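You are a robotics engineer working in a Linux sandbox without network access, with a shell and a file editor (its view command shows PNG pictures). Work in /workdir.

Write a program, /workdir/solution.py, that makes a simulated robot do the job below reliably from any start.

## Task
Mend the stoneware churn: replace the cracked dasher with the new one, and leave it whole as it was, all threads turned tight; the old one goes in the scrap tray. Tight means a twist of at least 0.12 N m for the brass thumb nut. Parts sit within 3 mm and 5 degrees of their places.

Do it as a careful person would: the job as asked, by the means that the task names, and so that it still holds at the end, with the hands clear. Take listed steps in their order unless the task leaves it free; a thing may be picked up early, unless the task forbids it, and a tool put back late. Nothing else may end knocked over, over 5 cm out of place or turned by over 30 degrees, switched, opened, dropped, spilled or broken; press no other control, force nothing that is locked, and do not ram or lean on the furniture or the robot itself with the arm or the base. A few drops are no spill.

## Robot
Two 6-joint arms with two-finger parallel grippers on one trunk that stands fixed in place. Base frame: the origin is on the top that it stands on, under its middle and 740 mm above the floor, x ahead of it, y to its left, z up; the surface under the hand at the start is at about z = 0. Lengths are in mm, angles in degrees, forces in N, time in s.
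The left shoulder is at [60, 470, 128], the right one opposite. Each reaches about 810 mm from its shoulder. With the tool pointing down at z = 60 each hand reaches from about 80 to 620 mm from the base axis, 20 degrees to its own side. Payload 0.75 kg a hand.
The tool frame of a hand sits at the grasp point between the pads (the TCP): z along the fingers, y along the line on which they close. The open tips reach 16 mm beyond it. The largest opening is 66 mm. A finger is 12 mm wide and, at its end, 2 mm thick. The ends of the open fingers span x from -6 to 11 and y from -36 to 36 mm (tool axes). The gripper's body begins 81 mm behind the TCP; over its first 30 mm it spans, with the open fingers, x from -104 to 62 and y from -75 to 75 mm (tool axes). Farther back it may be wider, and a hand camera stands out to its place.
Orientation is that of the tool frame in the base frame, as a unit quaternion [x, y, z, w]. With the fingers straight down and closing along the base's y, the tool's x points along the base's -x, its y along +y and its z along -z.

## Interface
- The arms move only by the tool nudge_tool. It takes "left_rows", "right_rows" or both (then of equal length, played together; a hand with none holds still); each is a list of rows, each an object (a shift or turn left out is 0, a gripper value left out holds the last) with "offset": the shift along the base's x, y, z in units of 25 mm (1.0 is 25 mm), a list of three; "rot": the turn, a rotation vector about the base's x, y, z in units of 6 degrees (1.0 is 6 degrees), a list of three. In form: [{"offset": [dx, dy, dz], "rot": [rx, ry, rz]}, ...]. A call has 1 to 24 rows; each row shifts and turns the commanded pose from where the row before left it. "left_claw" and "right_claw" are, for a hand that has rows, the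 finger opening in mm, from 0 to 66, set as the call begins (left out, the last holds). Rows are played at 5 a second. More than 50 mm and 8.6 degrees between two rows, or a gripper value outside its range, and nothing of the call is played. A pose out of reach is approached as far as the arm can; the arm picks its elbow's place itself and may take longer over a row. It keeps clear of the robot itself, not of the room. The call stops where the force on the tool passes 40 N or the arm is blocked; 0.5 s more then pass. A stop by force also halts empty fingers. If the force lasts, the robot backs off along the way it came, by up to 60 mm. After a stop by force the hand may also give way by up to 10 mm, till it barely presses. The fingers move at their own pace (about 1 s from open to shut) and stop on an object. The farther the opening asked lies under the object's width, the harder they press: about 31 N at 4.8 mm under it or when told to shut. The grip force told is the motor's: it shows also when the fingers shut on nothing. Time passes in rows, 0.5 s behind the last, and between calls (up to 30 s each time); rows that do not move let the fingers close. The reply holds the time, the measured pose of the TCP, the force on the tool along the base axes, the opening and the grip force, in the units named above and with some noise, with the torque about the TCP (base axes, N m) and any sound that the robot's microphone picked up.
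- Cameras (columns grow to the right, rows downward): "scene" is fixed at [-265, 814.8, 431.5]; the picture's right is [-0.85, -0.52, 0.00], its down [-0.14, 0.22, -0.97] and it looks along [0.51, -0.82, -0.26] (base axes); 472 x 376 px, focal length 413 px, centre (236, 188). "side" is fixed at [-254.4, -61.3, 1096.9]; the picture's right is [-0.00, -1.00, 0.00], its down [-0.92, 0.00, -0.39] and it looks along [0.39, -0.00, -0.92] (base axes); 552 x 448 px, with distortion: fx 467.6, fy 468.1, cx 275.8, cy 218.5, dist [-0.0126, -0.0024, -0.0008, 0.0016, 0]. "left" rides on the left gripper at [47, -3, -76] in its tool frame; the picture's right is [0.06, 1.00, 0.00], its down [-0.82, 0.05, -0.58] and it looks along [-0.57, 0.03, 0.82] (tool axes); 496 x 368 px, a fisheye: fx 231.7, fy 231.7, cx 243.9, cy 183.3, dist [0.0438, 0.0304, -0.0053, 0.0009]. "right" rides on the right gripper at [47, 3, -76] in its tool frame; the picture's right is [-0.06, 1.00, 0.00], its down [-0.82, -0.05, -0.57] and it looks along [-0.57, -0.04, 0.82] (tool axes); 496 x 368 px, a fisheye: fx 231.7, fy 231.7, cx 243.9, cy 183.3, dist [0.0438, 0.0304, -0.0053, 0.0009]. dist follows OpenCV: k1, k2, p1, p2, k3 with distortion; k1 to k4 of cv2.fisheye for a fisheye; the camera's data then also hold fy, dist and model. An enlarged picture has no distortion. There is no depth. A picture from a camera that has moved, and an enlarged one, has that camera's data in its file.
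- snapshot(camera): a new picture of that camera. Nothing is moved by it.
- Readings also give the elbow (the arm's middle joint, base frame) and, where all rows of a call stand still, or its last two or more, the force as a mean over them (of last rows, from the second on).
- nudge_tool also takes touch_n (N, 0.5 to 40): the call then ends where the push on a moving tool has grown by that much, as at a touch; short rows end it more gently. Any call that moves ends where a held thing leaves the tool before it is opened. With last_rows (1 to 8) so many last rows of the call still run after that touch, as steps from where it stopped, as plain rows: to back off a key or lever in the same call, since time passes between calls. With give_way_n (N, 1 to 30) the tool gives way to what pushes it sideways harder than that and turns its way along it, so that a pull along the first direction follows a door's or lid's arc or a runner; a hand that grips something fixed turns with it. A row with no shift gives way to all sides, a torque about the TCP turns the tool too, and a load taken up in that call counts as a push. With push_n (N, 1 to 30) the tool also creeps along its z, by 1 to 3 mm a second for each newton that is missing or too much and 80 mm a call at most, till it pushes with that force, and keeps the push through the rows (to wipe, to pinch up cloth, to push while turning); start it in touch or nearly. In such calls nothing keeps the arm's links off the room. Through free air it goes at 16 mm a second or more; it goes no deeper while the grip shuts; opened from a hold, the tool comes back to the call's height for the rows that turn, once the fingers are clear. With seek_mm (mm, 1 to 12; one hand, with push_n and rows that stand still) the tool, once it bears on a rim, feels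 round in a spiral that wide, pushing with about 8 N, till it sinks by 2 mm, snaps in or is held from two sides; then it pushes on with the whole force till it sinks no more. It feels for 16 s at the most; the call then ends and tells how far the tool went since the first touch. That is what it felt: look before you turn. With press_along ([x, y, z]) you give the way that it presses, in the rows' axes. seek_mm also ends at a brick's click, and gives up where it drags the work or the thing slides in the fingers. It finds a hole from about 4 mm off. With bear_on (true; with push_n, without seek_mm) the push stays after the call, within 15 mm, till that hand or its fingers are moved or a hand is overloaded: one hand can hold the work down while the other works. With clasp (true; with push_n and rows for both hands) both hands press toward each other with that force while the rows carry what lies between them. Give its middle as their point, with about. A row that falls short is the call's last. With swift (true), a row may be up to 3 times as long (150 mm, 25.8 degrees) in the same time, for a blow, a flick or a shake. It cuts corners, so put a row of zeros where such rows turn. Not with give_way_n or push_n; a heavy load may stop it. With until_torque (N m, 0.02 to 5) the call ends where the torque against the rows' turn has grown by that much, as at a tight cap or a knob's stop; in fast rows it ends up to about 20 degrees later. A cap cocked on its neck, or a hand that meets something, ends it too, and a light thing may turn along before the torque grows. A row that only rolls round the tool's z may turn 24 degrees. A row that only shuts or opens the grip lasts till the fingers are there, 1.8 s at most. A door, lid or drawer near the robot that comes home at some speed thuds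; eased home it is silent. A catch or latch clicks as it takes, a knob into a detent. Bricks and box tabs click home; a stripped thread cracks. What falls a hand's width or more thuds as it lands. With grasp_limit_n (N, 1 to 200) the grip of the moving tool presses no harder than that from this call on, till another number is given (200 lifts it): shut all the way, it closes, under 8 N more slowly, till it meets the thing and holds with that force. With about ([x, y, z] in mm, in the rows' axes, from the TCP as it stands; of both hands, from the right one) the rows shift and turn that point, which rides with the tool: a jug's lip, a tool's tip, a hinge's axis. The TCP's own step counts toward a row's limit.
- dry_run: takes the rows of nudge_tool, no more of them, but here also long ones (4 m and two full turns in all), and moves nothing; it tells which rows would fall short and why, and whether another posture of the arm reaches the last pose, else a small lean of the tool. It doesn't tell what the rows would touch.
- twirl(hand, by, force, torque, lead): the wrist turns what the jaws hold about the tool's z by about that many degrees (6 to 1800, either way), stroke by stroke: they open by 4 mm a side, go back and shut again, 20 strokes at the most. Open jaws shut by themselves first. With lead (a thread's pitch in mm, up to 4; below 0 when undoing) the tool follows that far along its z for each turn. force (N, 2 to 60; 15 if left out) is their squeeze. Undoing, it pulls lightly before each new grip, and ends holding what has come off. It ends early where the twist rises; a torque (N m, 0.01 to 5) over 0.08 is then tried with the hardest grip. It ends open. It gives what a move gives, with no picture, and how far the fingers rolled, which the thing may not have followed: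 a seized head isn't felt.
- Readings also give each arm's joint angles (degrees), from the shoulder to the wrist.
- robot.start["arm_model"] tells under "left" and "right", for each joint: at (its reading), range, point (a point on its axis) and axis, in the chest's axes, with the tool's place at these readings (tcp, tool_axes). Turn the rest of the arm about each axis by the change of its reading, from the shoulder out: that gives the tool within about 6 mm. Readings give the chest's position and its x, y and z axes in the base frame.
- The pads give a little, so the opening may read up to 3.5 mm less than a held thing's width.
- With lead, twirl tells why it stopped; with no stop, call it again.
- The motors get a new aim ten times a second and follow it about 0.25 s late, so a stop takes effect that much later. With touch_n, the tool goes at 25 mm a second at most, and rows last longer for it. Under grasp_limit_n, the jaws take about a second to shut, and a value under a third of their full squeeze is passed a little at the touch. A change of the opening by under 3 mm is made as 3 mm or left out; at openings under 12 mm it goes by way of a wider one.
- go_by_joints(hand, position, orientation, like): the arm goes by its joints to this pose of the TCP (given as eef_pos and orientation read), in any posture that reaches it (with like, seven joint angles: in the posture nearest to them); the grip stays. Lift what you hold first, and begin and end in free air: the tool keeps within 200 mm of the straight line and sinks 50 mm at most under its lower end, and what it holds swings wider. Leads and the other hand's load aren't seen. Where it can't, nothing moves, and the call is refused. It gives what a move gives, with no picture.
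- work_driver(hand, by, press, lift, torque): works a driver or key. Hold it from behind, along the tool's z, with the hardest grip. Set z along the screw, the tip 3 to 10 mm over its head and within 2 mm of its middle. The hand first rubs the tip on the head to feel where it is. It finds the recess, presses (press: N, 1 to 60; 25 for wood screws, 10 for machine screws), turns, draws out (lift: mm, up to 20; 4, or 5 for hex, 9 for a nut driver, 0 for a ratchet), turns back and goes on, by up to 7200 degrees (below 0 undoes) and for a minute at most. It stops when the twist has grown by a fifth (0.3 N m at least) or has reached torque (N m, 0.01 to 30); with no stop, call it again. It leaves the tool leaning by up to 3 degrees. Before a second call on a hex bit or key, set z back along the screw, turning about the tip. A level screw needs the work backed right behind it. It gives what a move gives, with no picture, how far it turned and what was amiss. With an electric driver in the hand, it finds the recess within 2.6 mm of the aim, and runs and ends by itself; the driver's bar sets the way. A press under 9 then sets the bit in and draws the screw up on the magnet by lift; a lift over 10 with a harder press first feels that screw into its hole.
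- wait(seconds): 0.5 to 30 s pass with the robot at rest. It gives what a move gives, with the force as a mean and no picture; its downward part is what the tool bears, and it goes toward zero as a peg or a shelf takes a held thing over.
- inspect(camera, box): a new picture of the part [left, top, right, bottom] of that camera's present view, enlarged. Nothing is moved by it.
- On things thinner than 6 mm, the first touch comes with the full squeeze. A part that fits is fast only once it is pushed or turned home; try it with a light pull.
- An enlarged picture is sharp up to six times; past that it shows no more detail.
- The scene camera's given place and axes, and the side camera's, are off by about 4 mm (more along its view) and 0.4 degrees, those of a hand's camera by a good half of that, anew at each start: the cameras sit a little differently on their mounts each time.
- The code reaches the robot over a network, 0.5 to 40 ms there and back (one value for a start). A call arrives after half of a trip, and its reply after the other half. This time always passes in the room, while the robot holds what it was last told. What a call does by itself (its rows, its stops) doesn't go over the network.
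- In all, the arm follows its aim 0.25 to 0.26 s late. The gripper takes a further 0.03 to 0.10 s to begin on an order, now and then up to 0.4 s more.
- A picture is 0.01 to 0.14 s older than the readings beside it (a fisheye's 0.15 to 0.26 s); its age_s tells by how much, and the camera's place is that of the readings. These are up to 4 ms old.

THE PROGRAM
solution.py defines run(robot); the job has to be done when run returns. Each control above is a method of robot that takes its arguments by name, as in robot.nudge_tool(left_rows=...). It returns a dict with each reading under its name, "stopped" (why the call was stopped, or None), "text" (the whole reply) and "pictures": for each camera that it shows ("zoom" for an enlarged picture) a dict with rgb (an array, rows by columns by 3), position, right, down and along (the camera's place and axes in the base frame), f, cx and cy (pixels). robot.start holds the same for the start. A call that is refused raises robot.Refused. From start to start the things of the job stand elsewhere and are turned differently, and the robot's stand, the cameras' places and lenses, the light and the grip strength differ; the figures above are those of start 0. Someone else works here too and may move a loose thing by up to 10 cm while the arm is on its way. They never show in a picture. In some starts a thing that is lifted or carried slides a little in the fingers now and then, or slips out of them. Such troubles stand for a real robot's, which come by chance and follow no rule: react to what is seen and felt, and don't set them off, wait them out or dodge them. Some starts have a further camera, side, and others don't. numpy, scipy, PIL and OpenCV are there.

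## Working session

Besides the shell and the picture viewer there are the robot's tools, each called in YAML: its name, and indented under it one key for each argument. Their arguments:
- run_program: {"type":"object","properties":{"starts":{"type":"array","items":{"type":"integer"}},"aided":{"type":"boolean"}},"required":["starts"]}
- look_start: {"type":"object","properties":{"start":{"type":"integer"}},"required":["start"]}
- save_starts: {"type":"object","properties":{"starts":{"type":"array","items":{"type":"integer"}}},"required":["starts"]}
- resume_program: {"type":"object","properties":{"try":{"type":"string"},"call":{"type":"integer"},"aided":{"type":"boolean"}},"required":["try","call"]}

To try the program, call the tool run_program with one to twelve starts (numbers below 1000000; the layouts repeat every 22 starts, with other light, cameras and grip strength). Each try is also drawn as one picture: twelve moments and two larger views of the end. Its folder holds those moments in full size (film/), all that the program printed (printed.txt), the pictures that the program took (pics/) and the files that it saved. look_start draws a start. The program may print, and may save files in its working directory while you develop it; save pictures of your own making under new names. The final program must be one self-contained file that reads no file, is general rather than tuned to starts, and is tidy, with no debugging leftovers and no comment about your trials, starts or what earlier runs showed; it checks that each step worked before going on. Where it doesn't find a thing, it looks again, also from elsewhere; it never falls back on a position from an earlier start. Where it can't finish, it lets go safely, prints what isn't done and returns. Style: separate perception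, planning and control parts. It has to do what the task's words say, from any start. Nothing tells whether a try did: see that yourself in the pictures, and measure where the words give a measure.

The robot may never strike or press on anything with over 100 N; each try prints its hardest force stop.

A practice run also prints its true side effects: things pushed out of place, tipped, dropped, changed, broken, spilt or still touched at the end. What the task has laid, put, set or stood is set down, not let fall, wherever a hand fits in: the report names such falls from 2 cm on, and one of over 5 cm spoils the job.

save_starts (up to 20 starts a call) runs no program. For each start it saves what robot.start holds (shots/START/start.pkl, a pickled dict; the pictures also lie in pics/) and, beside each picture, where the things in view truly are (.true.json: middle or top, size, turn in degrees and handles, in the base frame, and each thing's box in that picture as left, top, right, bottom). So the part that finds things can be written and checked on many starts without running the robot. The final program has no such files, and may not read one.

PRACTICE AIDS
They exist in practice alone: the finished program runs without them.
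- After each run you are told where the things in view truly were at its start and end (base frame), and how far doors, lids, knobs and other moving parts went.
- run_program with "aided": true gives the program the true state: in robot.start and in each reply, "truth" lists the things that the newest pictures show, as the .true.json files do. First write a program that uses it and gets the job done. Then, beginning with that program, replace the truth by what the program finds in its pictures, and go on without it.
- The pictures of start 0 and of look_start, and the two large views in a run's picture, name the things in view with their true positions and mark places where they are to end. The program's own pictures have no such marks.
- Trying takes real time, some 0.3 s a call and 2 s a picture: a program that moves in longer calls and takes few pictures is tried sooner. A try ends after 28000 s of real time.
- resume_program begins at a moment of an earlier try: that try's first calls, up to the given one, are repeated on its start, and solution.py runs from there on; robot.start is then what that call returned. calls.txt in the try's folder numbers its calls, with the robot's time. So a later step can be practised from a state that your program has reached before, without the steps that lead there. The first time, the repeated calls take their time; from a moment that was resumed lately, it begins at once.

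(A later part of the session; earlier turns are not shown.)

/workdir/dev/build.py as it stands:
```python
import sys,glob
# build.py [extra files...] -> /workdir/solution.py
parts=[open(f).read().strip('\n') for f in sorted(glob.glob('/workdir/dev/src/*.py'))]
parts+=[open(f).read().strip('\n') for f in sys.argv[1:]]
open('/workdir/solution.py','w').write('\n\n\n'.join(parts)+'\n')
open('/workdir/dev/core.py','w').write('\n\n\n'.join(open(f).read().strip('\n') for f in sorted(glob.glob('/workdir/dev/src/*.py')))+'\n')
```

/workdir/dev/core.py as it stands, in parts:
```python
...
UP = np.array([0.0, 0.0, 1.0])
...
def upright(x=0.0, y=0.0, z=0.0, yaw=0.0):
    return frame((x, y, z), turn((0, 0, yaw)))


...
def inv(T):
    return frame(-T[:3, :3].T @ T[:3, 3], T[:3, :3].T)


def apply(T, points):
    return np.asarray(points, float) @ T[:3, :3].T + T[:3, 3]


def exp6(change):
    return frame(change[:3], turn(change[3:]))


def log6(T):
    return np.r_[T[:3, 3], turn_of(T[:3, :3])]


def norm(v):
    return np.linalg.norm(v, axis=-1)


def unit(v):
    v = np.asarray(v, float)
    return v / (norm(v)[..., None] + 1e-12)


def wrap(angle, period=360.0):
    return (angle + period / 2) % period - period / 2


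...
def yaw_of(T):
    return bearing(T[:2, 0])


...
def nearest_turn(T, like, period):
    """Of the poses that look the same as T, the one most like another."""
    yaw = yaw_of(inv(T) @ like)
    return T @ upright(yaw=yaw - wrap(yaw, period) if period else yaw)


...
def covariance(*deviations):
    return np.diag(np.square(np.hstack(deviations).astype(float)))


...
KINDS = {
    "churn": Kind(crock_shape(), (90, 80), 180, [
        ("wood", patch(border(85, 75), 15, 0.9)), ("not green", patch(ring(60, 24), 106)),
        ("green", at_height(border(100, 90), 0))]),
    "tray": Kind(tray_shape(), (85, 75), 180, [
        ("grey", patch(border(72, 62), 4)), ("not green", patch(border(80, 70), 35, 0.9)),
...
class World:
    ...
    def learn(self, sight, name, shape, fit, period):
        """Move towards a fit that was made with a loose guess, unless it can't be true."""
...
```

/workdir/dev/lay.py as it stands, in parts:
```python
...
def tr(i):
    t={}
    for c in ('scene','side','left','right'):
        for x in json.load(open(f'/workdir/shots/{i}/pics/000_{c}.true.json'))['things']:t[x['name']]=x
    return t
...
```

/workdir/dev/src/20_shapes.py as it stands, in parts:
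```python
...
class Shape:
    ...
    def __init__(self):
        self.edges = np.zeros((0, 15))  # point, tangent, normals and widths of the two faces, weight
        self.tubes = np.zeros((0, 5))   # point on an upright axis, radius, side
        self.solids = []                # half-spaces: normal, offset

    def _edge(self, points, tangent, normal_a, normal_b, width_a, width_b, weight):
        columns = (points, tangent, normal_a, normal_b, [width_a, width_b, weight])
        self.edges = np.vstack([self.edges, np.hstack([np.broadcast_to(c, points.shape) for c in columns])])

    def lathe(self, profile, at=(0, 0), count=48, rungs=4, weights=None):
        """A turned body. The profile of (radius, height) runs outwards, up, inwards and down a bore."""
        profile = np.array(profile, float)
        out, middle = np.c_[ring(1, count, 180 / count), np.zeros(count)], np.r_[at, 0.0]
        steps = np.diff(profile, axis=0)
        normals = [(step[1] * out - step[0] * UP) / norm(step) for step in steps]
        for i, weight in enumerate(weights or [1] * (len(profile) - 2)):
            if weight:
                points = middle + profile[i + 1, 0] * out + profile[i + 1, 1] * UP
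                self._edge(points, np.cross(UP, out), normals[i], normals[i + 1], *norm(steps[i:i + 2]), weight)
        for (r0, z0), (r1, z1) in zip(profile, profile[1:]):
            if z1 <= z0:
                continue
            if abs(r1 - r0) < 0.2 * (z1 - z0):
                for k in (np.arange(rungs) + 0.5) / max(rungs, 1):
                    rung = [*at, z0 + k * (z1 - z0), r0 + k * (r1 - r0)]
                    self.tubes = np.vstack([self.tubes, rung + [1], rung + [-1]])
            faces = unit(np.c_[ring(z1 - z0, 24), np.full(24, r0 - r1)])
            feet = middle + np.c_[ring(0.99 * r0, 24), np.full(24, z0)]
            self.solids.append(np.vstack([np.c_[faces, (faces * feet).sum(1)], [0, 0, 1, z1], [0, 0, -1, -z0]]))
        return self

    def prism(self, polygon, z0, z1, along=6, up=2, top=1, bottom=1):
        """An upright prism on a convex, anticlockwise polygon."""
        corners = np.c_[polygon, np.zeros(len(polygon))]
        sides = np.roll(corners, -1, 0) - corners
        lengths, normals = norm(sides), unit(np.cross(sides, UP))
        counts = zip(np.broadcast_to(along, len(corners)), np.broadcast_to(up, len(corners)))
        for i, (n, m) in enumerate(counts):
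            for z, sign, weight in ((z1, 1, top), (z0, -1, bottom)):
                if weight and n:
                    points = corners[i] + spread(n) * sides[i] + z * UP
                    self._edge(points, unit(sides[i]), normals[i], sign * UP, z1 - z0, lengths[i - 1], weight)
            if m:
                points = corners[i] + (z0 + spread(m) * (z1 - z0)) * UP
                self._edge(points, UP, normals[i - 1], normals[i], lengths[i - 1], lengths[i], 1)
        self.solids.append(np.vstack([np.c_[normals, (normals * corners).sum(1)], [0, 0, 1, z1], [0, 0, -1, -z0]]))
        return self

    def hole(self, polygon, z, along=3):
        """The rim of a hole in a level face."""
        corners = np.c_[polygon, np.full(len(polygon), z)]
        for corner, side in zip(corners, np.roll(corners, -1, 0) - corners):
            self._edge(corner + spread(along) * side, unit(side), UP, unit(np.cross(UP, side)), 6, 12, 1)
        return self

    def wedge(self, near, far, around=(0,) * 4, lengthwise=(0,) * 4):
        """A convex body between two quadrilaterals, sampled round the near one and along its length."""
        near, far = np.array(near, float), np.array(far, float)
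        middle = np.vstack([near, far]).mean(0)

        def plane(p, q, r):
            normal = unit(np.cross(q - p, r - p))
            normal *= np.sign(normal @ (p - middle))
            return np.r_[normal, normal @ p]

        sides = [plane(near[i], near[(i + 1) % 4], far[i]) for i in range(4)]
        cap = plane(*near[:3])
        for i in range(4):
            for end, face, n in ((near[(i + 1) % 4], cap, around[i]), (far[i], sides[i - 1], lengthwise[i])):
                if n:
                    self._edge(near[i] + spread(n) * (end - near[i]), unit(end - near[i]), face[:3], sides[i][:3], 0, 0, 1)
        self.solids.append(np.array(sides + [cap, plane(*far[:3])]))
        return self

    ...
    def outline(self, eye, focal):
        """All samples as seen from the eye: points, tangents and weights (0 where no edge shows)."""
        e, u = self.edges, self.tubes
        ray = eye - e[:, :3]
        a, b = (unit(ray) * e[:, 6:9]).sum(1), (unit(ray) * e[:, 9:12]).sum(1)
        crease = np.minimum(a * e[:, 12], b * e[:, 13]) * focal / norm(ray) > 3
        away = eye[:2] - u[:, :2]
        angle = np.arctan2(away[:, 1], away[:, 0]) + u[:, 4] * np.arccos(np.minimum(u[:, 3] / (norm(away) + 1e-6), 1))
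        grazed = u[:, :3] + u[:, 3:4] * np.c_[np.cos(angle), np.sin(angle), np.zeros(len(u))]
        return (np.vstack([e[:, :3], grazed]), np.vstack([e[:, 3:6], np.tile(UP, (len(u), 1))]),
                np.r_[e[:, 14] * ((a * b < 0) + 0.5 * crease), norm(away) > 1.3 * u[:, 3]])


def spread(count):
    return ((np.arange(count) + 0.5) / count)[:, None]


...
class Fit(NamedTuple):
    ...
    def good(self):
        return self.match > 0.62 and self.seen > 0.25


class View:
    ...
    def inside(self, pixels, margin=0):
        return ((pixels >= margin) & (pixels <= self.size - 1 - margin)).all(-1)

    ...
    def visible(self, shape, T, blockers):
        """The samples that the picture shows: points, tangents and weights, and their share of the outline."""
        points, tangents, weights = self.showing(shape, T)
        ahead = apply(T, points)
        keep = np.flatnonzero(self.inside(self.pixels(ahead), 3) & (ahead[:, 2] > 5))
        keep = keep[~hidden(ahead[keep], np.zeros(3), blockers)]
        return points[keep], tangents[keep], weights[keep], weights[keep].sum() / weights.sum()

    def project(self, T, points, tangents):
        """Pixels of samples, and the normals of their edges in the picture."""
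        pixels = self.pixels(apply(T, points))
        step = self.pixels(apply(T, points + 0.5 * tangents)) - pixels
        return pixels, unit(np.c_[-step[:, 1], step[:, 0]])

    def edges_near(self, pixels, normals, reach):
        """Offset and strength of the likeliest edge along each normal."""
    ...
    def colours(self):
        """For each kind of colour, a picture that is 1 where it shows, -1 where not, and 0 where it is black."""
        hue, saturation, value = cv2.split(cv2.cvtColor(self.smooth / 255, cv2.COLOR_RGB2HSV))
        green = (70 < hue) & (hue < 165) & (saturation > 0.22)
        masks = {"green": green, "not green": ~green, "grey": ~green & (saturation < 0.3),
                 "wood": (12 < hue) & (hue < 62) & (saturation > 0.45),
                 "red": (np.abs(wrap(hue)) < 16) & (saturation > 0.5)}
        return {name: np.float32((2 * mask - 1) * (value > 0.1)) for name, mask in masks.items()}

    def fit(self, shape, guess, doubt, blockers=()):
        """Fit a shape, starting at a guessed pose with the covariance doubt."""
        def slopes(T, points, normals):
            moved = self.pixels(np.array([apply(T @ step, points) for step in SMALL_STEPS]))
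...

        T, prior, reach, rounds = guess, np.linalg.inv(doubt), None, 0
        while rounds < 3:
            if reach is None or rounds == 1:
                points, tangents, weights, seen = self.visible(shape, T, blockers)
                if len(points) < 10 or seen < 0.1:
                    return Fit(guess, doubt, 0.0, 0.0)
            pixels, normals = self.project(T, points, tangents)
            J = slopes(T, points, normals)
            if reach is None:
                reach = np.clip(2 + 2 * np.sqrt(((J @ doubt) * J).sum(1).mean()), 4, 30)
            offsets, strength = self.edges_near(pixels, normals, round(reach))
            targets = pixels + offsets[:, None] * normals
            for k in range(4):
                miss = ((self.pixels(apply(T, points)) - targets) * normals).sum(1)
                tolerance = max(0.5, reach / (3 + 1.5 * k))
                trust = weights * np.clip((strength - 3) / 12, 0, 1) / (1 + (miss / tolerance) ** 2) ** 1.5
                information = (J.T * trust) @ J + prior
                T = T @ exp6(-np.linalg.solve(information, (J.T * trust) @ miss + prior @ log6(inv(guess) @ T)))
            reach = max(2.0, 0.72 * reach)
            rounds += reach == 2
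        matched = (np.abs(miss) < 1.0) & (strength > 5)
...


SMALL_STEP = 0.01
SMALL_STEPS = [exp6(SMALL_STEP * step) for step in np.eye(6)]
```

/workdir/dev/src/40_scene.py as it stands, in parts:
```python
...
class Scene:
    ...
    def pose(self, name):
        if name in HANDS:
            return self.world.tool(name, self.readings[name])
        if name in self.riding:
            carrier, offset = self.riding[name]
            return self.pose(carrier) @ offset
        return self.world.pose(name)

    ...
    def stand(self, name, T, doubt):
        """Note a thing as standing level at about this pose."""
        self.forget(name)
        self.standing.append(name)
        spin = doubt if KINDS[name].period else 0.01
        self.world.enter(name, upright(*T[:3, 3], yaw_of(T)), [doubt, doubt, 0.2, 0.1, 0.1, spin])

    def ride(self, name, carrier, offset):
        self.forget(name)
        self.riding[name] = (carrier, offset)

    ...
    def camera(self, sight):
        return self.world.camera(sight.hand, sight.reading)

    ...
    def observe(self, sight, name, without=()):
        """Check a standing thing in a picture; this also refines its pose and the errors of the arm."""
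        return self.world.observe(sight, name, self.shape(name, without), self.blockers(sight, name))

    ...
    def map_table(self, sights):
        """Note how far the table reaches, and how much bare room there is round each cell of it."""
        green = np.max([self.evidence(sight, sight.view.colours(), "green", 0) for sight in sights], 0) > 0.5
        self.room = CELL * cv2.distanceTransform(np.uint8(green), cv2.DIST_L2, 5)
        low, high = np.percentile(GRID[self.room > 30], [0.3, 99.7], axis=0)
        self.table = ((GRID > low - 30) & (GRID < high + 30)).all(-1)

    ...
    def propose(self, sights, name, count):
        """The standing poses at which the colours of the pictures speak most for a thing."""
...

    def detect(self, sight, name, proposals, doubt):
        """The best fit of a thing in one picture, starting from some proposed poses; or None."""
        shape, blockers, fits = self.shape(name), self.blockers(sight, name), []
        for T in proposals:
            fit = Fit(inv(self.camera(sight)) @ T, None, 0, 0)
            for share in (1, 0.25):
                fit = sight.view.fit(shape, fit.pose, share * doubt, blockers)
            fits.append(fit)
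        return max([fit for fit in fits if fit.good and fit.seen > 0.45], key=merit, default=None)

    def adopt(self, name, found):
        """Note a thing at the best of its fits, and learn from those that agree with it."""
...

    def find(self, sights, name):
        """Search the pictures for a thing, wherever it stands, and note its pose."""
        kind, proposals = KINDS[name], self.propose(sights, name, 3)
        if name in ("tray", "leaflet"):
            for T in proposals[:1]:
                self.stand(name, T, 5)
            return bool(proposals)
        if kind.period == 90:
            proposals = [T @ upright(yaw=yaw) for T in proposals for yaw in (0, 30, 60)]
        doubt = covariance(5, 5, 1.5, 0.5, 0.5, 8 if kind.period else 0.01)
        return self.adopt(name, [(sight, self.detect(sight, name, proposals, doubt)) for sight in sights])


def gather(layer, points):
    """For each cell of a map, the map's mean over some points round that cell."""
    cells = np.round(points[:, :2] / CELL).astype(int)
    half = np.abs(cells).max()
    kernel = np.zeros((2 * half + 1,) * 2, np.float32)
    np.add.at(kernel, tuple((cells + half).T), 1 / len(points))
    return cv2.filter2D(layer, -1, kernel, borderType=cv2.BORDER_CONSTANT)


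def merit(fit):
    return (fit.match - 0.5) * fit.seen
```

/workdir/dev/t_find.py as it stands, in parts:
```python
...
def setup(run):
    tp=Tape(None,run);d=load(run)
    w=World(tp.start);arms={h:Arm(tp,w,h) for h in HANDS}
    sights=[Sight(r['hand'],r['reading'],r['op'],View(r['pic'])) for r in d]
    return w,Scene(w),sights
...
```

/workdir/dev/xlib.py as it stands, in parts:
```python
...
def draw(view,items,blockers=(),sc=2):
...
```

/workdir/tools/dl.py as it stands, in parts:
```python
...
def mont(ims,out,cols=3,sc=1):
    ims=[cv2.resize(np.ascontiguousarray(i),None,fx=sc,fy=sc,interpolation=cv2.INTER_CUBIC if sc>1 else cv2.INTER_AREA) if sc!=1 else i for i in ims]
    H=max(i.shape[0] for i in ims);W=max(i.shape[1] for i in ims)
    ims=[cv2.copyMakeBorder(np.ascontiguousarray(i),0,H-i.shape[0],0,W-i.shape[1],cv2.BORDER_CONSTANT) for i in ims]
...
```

View /workdir/view/a.png

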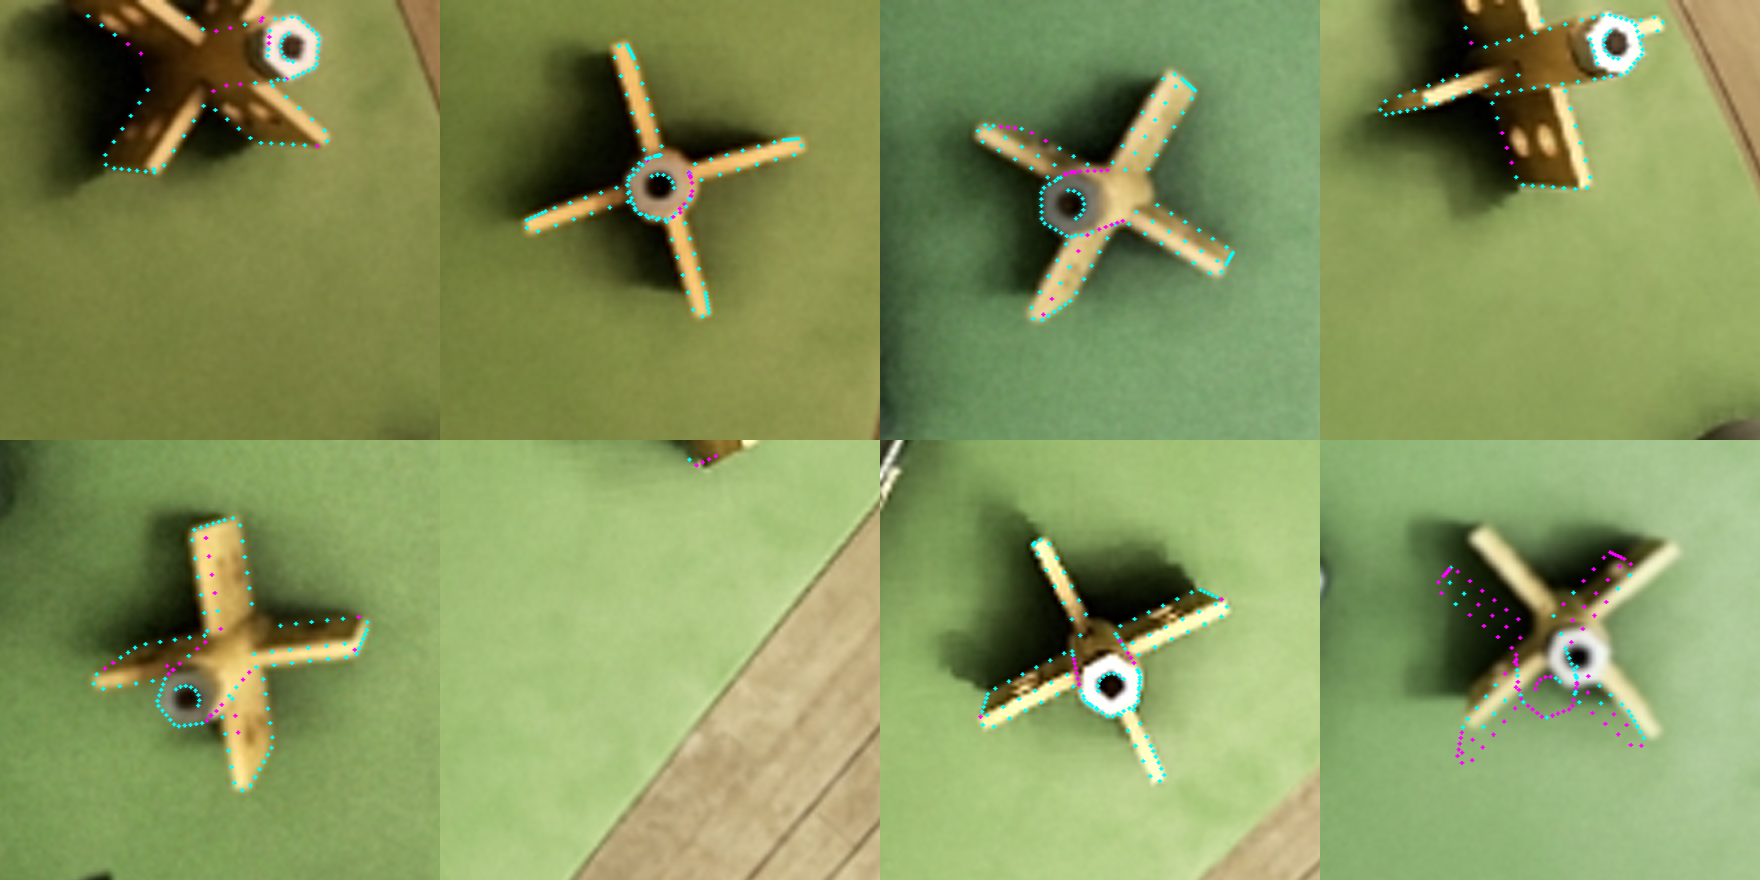

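```bash
cd /workdir/dev; python - <<'E'
p='src/20_shapes.py';s=open(p).read()
a=s.index('    def fit(');b=s.index('SMALL_STEP = 0.01')
s=s[:a]+'''    def best_shift(self, pixels, normals, weights, reach):
        """The shift of a whole outline that brings most of it onto edges."""
        steps = np.linspace(-reach, reach, 2 * min(int(reach), 14) + 1)
        shifts = np.stack(np.meshgrid(steps, steps), -1).reshape(-1, 1, 2)
        sides = [cv2.remap(self.smooth, np.float32(pixels + shifts + k * normals), None, cv2.INTER_LINEAR,
                           borderMode=cv2.BORDER_REPLICATE) for k in (-1, 1)]
        scores = np.sqrt(np.minimum(norm(sides[0] - sides[1]), 80)) @ weights
        return shifts[(scores * (1 - 0.15 * norm(shifts[:, 0]) / reach)).argmax(), 0]

    def fit(self, shape, guess, doubt, blockers=()):
        """Fit a shape, starting at a guessed pose with the covariance doubt."""
        def slopes(T, points, normals):
            moved = self.pixels(np.array([apply(T @ step, points) for step in SMALL_STEPS]))
            return ((moved - self.pixels(apply(T, points))) * normals).sum(2).T / SMALL_STEP

        T, prior = guess, np.linalg.inv(doubt)
        points, tangents, weights, seen = self.visible(shape, T, blockers)
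        if len(points) < 10 or seen < 0.1:
            return Fit(guess, doubt, 0.0, 0.0)
        pixels, normals = self.project(T, points, tangents)
        J = slopes(T, points, normals)
        reach = np.clip(2 + 2.5 * np.sqrt(((J @ doubt) * J).sum(1).mean()), 4, 42)
        offsets = normals @ self.best_shift(pixels, normals, weights, reach)
        T = T @ exp6(np.linalg.solve(J.T @ J + prior, J.T @ offsets))
        for stage, reach in enumerate(np.maximum(reach * np.array([0.3, 0.2, 0.1, 0.05, 0, 0]), [3, 3, 2, 2, 2, 2])):
            if stage % 3 == 0:
                points, tangents, weights, seen = self.visible(shape, T, blockers)
                if len(points) < 10:
                    return Fit(guess, doubt, 0.0, 0.0)
            pixels, normals = self.project(T, points, tangents)
            J = slopes(T, points, normals)
            offsets, strength = self.edges_near(pixels, normals, round(reach))
            targets = pixels + offsets[:, None] * normals
            for k in range(4):
                miss = ((self.pixels(apply(T, points)) - targets) * normals).sum(1)
                tolerance = max(0.5, reach / (2 + 1.5 * k))
                trust = weights * np.clip((strength - 3) / 12, 0, 1) / (1 + (miss / tolerance) ** 2) ** 1.5
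                information = (J.T * trust) @ J + prior
                T = T @ exp6(-np.linalg.solve(information, (J.T * trust) @ miss + prior @ log6(inv(guess) @ T)))
        matched = (np.abs(miss) < 1.0) & (strength > 5)
        return Fit(T, np.linalg.inv(information), weights @ matched / weights.sum(), seen)


'''+s[b:]
s=s.replace("(saturation > 0.45)","(saturation > 0.33)").replace("self.match > 0.62","self.match > 0.68")
open(p,'w').write(s)
p='src/40_scene.py';s=open(p).read()
a=s.index('    def find');b=s.index('def gather')
s=s[:a]+'''    def find(self, sights, name):
        """Search the pictures for a thing, wherever it stands, and note its pose."""
        kind, found = KINDS[name], []
        if name in ("tray", "leaflet"):
            for T in self.propose(sights, name, 1):
                self.stand(name, T, 5)
                return True
            return False
        doubt = covariance(5, 5, 2, 0.7, 0.7, 6 if kind.period else 0.01)
        for hand in {sight.hand for sight in sights}:
            own = [sight for sight in sights if sight.hand == hand]
            yaws = range(0, 90, 15) if kind.period == 90 else [0]
            proposals = [T @ upright(yaw=yaw) for T in self.propose(own, name, 2 if len(yaws) > 1 else 4) for yaw in yaws]
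            found += [(sight, self.detect(sight, name, proposals, doubt)) for sight in own]
        return self.adopt(name, found)


'''+s[b:]
s=s.replace('''            fit = Fit(inv(self.camera(sight)) @ T, None, 0, 0)
            for share in (1, 0.25):
                fit = sight.view.fit(shape, fit.pose, share * doubt, blockers)
            fits.append(fit)
        return max([fit for fit in fits if fit.good and fit.seen > 0.45], key=merit, default=None)''','''            fit = sight.view.fit(shape, inv(self.camera(sight)) @ T, doubt, blockers)
            fits.append(sight.view.fit(shape, fit.pose, doubt / 4, blockers) if fit.match > 0.45 else fit)
        return max([fit for fit in fits if fit.match > 0.72 and fit.seen > 0.45], key=merit, default=None)''')
open(p,'w').write(s)
E
python build.py; export OMP_NUM_THREADS=1 OPENBLAS_NUM_THREADS=1; (python t_find.py 0 1 2 3 4 5 6 7 8 9 > /tmp/a.txt &  python t_find.py 10 11 12 15 16 17 18 19 20 21 > /tmp/b.txt; wait); cat /tmp/a.txt /tmp/b.txt
```

```text
0 10.0s  | churn [-0.  -2.9 -0.5] ...88.8. | leaflet [14.  7.  0.]  | tray [ 2. -3.  4.]  | new dasher [  1.8  -1.  -89.9] 958.98..
1 10.6s  | churn [-0.  -0.6 -0.6] 6.7777.9 | leaflet [16. -3. -1.]  | tray [13.  1. -5.]  | new dasher [ 7.9 -0.3  0.6] ..76..88
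2 9.0s  | churn False  | leaflet [ 36. -30.  -2.]  | tray [-26. -87.  87.]  | new dasher [-18.  -60.8  88.4] ...7..8.
3 9.7s  | churn [ 9.5  3.7 -0.4] ..8978.. | leaflet [25.  9. -1.]  | tray [13.  1. -3.]  | new dasher [ 4.1 -4.3 89.4] ...7..88
4 9.7s  | churn [ 9.3 -9.6  2.1] ..7..8.. | leaflet [480.  75.  85.]  | tray [ 10. -12.  -1.]  | new dasher [ 3.  -3.9 89.3] ...7..79
5 9.3s  | churn [-3.3  4.6  1.7] .67.78.7 | leaflet [8. 3. 0.]  | tray [ 1.  0. -2.]  | new dasher [ -2.   -5.8 -89.9] ...8..87
6 8.3s  | churn [ 2.9 -0.9 -0.3] ...77.6. | leaflet [ 9. 15. -3.]  | tray [10.  1.  2.]  | new dasher [ -1.1  -1.3 -89.8] ..68..77
7 7.1s  | churn [-16.3  -8.8   0.3] 7.7778.6 | leaflet [ 2.  1. -1.]  | tray [-2. -2. -2.]  | new dasher [ -2.4   2.  -89. ] ..38..88
8 7.1s  | churn [-4.9 -0.1  0.5] ..8989.9 | leaflet [-2.  3.  2.]  | tray [ 3. 10.  1.]  | new dasher [-6.2  1.7  0.2] ...9..78
9 7.5s  | churn [-6.4  4.6 -0.1] 6.7.88.9 | leaflet [-3.  3.  0.]  | tray [-6.  5. -2.]  | new dasher [-5.3  2.2 -0.1] ..96.888
10 9.4s  | churn [-5.1  1.1  0.7] 9.8979.. | leaflet [10. 15. -1.]  | tray [-1. -1.  3.]  | new dasher False 
11 9.9s  | churn [-6.9 -5.7 -0.6] 7.877... | leaflet [7. 6. 2.]  | tray [-2. -4. -2.]  | new dasher [  3.4  -0.8 -89.5] ...7..88
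12 9.1s  | churn [-1.6  4.3  0.9] ..8..89. | leaflet [-170.  -80.   90.]  | tray [ 2. 15. -8.]  | new dasher [1.6 1.2 0.4] 8.8988.8
15 8.6s  | churn [ 2.3 -3.5 -0.8] .798.777 | leaflet [-210.   75.   80.]  | tray [-3. 32.  7.]  | new dasher [1.4 2.1 0.7] ..98887.
16 7.5s  | churn [ 4.7 -1.8  0.4] ...88.7. | leaflet [ 8. -4.  2.]  | tray [ 5. -6.  4.]  | new dasher [ 1.  -1.9  0.2] .48..89.
17 8.1s  | churn [14.4 28.1 81.2] ...6.576 | leaflet [-165.  -75.   95.]  | tray [ 90. 290.  90.]  | new dasher [  1.3  29.5 -89.6] 0.73.6..
18 6.7s  | churn [15.   3.3 -0.6] ..8..898 | leaflet [-215. -105.   85.]  | tray [ 5.  3. -1.]  | new dasher [  1.1   4.8 -88.4] 9..98...
19 9.8s  | churn [-6.9  0.5  0.9] .7.6.977 | leaflet [-185. -135.   95.]  | tray [-16.  14. -90.]  | new dasher [-4.7  4.9 -0.3] 568777.6
20 10.5s  | churn [ 0.5 -1.9 -0.3] 6.7.8... | leaflet [18. -4.  1.]  | tray [ -3. -18.  -5.]  | new dasher [  2.6  -1.8 -89.2] .4...999
21 6.9s  | churn [ 7.3  4.2 -0.8] ..8999.9 | leaflet [7. 5. 1.]  | tray [ 2. -1. -3.]  | new dasher [ 5.8 -0.7 90. ] ...8..88
```

```bash
cd /workdir/dev; python - <<'E'
p='src/20_shapes.py';s=open(p).read()
s=s.replace("# point, tangent, normals and widths of the two faces, weight","# point, step to the next, normals and widths of the two faces, weight")
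s=s.replace("np.zeros((0, 5))   # point on an upright axis, radius, side","np.zeros((0, 6))   # point on an upright axis, radius, step to the next, side")
s=s.replace("self._edge(points, np.cross(UP, out), normals[i]","step = np.cross(UP, out) * 2 * np.pi * profile[i + 1, 0] / count\n                self._edge(points, step, normals[i]")
s=s.replace("rung = [*at, z0 + k * (z1 - z0), r0 + k * (r1 - r0)]","rung = [*at, z0 + k * (z1 - z0), r0 + k * (r1 - r0), (z1 - z0) / rungs]")
s=s.replace("self._edge(points, unit(sides[i]), normals[i]","self._edge(points, sides[i] / n, normals[i]")
s=s.replace("self._edge(points, UP, normals[i - 1]","self._edge(points, UP * (z1 - z0) / m, normals[i - 1]")
s=s.replace("self._edge(corner + spread(along) * side, unit(side),","self._edge(corner + spread(along) * side, side / along,")
s=s.replace("unit(end - near[i]), face[:3]","(end - near[i]) / n, face[:3]")
s=s.replace("u[:, 4] * np.arccos","u[:, 5] * np.arccos").replace("np.tile(UP, (len(u), 1))","u[:, 4:5] * UP")
s=s.replace('''        keep = np.flatnonzero(self.inside(self.pixels(ahead), 3) & (ahead[:, 2] > 5))
''','''        pixels = self.pixels(ahead)
        weights = weights * np.minimum(norm(self.pixels(apply(T, points + tangents)) - pixels) / 4, 1)
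        keep = np.flatnonzero(self.inside(pixels, 3) & (ahead[:, 2] > 5))
''').replace("weights[keep].sum() / weights.sum()","weights[keep].sum() / (weights.sum() + 1e-9)").replace("points + 0.5 * tangents","points + 0.1 * tangents")
open(p,'w').write(s)
p='src/40_scene.py';s=open(p).read()
a=s.index('    def detect');b=s.index('def gather')
s=s[:a]+'''    def detect(self, sight, name):
        """The best fit of a thing standing anywhere in a picture, or None."""
        kind, shape, blockers = KINDS[name], self.shape(name), self.blockers(sight, name)
        yaws = {90: range(0, 90, 15), 180: (0, 90)}.get(kind.period, (0,))
        doubt, fits = covariance(6, 6, 5, 1.7, 1.7, 6 if kind.period else 0.01), []
        for T in self.propose([sight], name, 3):
            for yaw in yaws:
                fit = sight.view.fit(shape, inv(self.camera(sight)) @ T @ upright(yaw=yaw), doubt, blockers)
                if fit.match > 0.45:
                    fits.append(sight.view.fit(shape, fit.pose, doubt / 4, blockers))
        return max([fit for fit in fits if fit.good and fit.seen > 0.45], key=lambda fit: fit.match, default=None)

    def find(self, sight, name):
        """Search a picture for a thing, wherever it stands, and note its pose."""
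        fit = self.detect(sight, name)
        if fit is None:
            return False
        lesson = (sight, name, self.shape(name), fit, KINDS[name].period)
        if name not in self.standing or not self.world.learn(*lesson):
            T = self.camera(sight) @ fit.pose
            if name in self.standing:
                T = nearest_turn(T, self.pose(name), KINDS[name].period)
            self.stand(name, upright(*T[:2, 3], 0, yaw_of(T)), 50)
            self.world.learn(*lesson)
        return self.observe(sight, name).good

    def find_by_colour(self, sights, name):
        for T in self.propose(sights, name, 1):
            self.stand(name, T, 5)
            return True
        return False


'''+s[b:]
s=s[:s.index('def merit')].rstrip()+'\n'
open(p,'w').write(s)
E
python build.py; cat > t_f2.py <<'E'
from t_find import *
for i in sys.argv[1:]:
    run=glob.glob(f'/workdir/runs/01[23]_start{i}')[0].split('/')[-1];t=tr(int(i))
    w,sc,sights=setup(run)
    for n in('stud','lid','nut'):sc.ride(n,'churn',upright(z=KINDS[n].seat))
    sc.stand('churn',upright(2000,0),1);sc.map_table(sights);g=t['stoneware churn'];o=''
    P=sc.propose(sights,'churn',1)[0]
    for s in sights:
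        f=sc.detect(s,'churn')
        if f:T=sc.camera(s)@f.pose;o+=' [%.2f %.2f %d %d]'%(f.match,f.seen,norm(T[:2,3]-g['centre'][:2]),wrap(yaw_of(T)-g['yaw'],180))
    print(i,P[:2,3]-g['centre'][:2],o,flush=True)
E
export OMP_NUM_THREADS=1 OPENBLAS_NUM_THREADS=1; (python t_f2.py 0 1 2 3 4 5 6 7 8 9 > /tmp/a.txt &  python t_f2.py 10 11 12 15 16 17 18 19 20 21 > /tmp/b.txt; wait); cat /tmp/a.txt /tmp/b.txt
```

```text
0 [12. -2.]  [0.87 0.89 15 0] [0.82 0.96 16 1] [0.73 0.76 39 -3]
1 [11. 11.]  [0.81 0.93 28 0] [0.82 0.62 33 -2] [0.81 0.82 30 0]
2 [  6. -25.]  [0.76 0.92 24 -1]
3 [-11.  11.]  [0.89 0.96 14 -2] [0.93 0.58 9 1]
4 [ 6. 11.]  [0.76 0.64 2 3] [0.80 0.66 16 3]
5 [-8. -2.]  [0.80 0.86 18 2] [0.72 0.62 576 -28] [0.75 0.78 22 3] [0.86 0.90 8 1] [0.83 0.64 15 1]
6 [-12.   3.]  [0.75 0.96 22 -3] [0.80 1.00 21 -2] [0.80 0.92 10 5]
7 [ 22. -23.]  [0.69 0.80 36 0] [0.81 1.00 25 1] [0.83 0.53 28 3] [0.73 0.84 29 -51] [0.88 0.64 30 0] [0.83 0.46 47 0]
8 [2. 0.]  [0.87 0.97 11 0] [0.88 0.49 7 0] [0.95 0.51 7 1]
9 [10.  2.]  [0.96 0.46 49 4] [0.81 0.83 15 4] [0.89 0.65 29 5] [0.87 0.76 7 -2]
10 [ -7. -10.]  [0.88 1.00 14 1] [0.86 0.64 14 1]
11 [ 7. -9.]  [0.71 0.54 24 -2] [0.80 0.65 11 -1] [0.78 0.88 17 -1] [0.81 0.93 9 -1]
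12 [1. 3.]  [0.72 0.56 11 -1] [0.88 0.92 6 0]
15 [-17.  -4.]  [0.84 0.48 47 -3] [0.85 0.90 9 2] [0.85 0.52 13 0] [0.83 0.64 16 1]
16 [6. 9.]  [0.85 0.98 16 0] [0.79 0.80 8 1] [0.85 0.99 19 -1]
17 [19.  6.]  [0.74 0.66 34 0] [0.86 0.77 33 5] [0.68 0.93 31 2]
18 [-3. -3.]  [0.95 0.51 5 -4] [0.88 0.98 24 0]
19 [ 7. -7.]  [0.74 0.61 25 0] [0.90 0.65 13 -2] [0.84 0.85 18 -2] [0.84 0.93 21 -1]
20 [13. 12.]  [0.83 0.95 21 0] [0.75 0.65 28 2] [0.68 0.46 16 -89]
21 [-4.  2.]  [0.84 1.00 14 -1] [0.79 0.46 18 89] [0.97 0.51 18 0] [0.92 0.46 11 -4]
```

```bash
cd /workdir/dev; cat > t_ov.py <<'E'
from t_find import *
ims=[]
for i,k in((2,2),(2,4),(2,5),(6,3),(7,4),(17,3),(17,6),(4,5)):
    run=glob.glob(f'/workdir/runs/01[23]_start{i}')[0].split('/')[-1]
    w,sc,sights=setup(run);s=sights[k];g=tr(i)['stoneware churn']
    for n in('stud','lid','nut'):sc.ride(n,'churn',upright(z=KINDS[n].seat))
    sc.stand('churn',upright(2000,0),1)
    P=[upright(*g['centre'][:2],0,g['yaw'])];sh=sc.shape('churn');bl=sc.blockers(s,'churn')
    f=Fit(inv(sc.camera(s))@P[0],0,0,0)
    for k in (3,1,.5):f=s.view.fit(sh,f.pose,covariance(5,5,3,1,1,3)*k*k,bl)
    print(f.match,f.seen,log6(inv(P[0])@sc.camera(s)@f.pose))
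    c=(s.view.pixels(apply(f.pose,[0,0,70]))*3).astype(int).clip(240,None)
    ims.append(draw(s.view,[(sh,f.pose)],bl,3)[c[1]-240:c[1]+240,c[0]-240:c[0]+240])
mont(ims,'/workdir/view/a.png',4,1)
E
python t_ov.py
```

```text
0.7874539736975721 0.9291627040996175 [-11.64 -25.49   9.23  -3.48   0.9   -1.12]
0.7867848098762992 0.38582083482399887 [-11.68 -18.06  12.24   0.18  -1.    -1.06]
0.6792398059722434 0.35057109591116425 [20.32 15.53  5.01  1.22 -0.7  -0.36]
0.743175904405044 0.9637098704250064 [ 14.78 -17.16  -4.36  -2.39  -1.93  -3.29]
0.8113912992246112 0.8528218300623845 [15.88 22.3   2.99  3.68 -2.9   1.42]
0.8165234719695873 0.6789050205655655 [ 16.71 -17.77 -20.16  -1.15  -1.67  -0.84]
0.846433811606701 0.7812173996416075 [  5.44 -36.03   0.35  -3.06   0.09   3.16]
0.895211246819401 0.64570405781624 [-18.82  -9.38   0.52   0.4    1.72   3.49]
```

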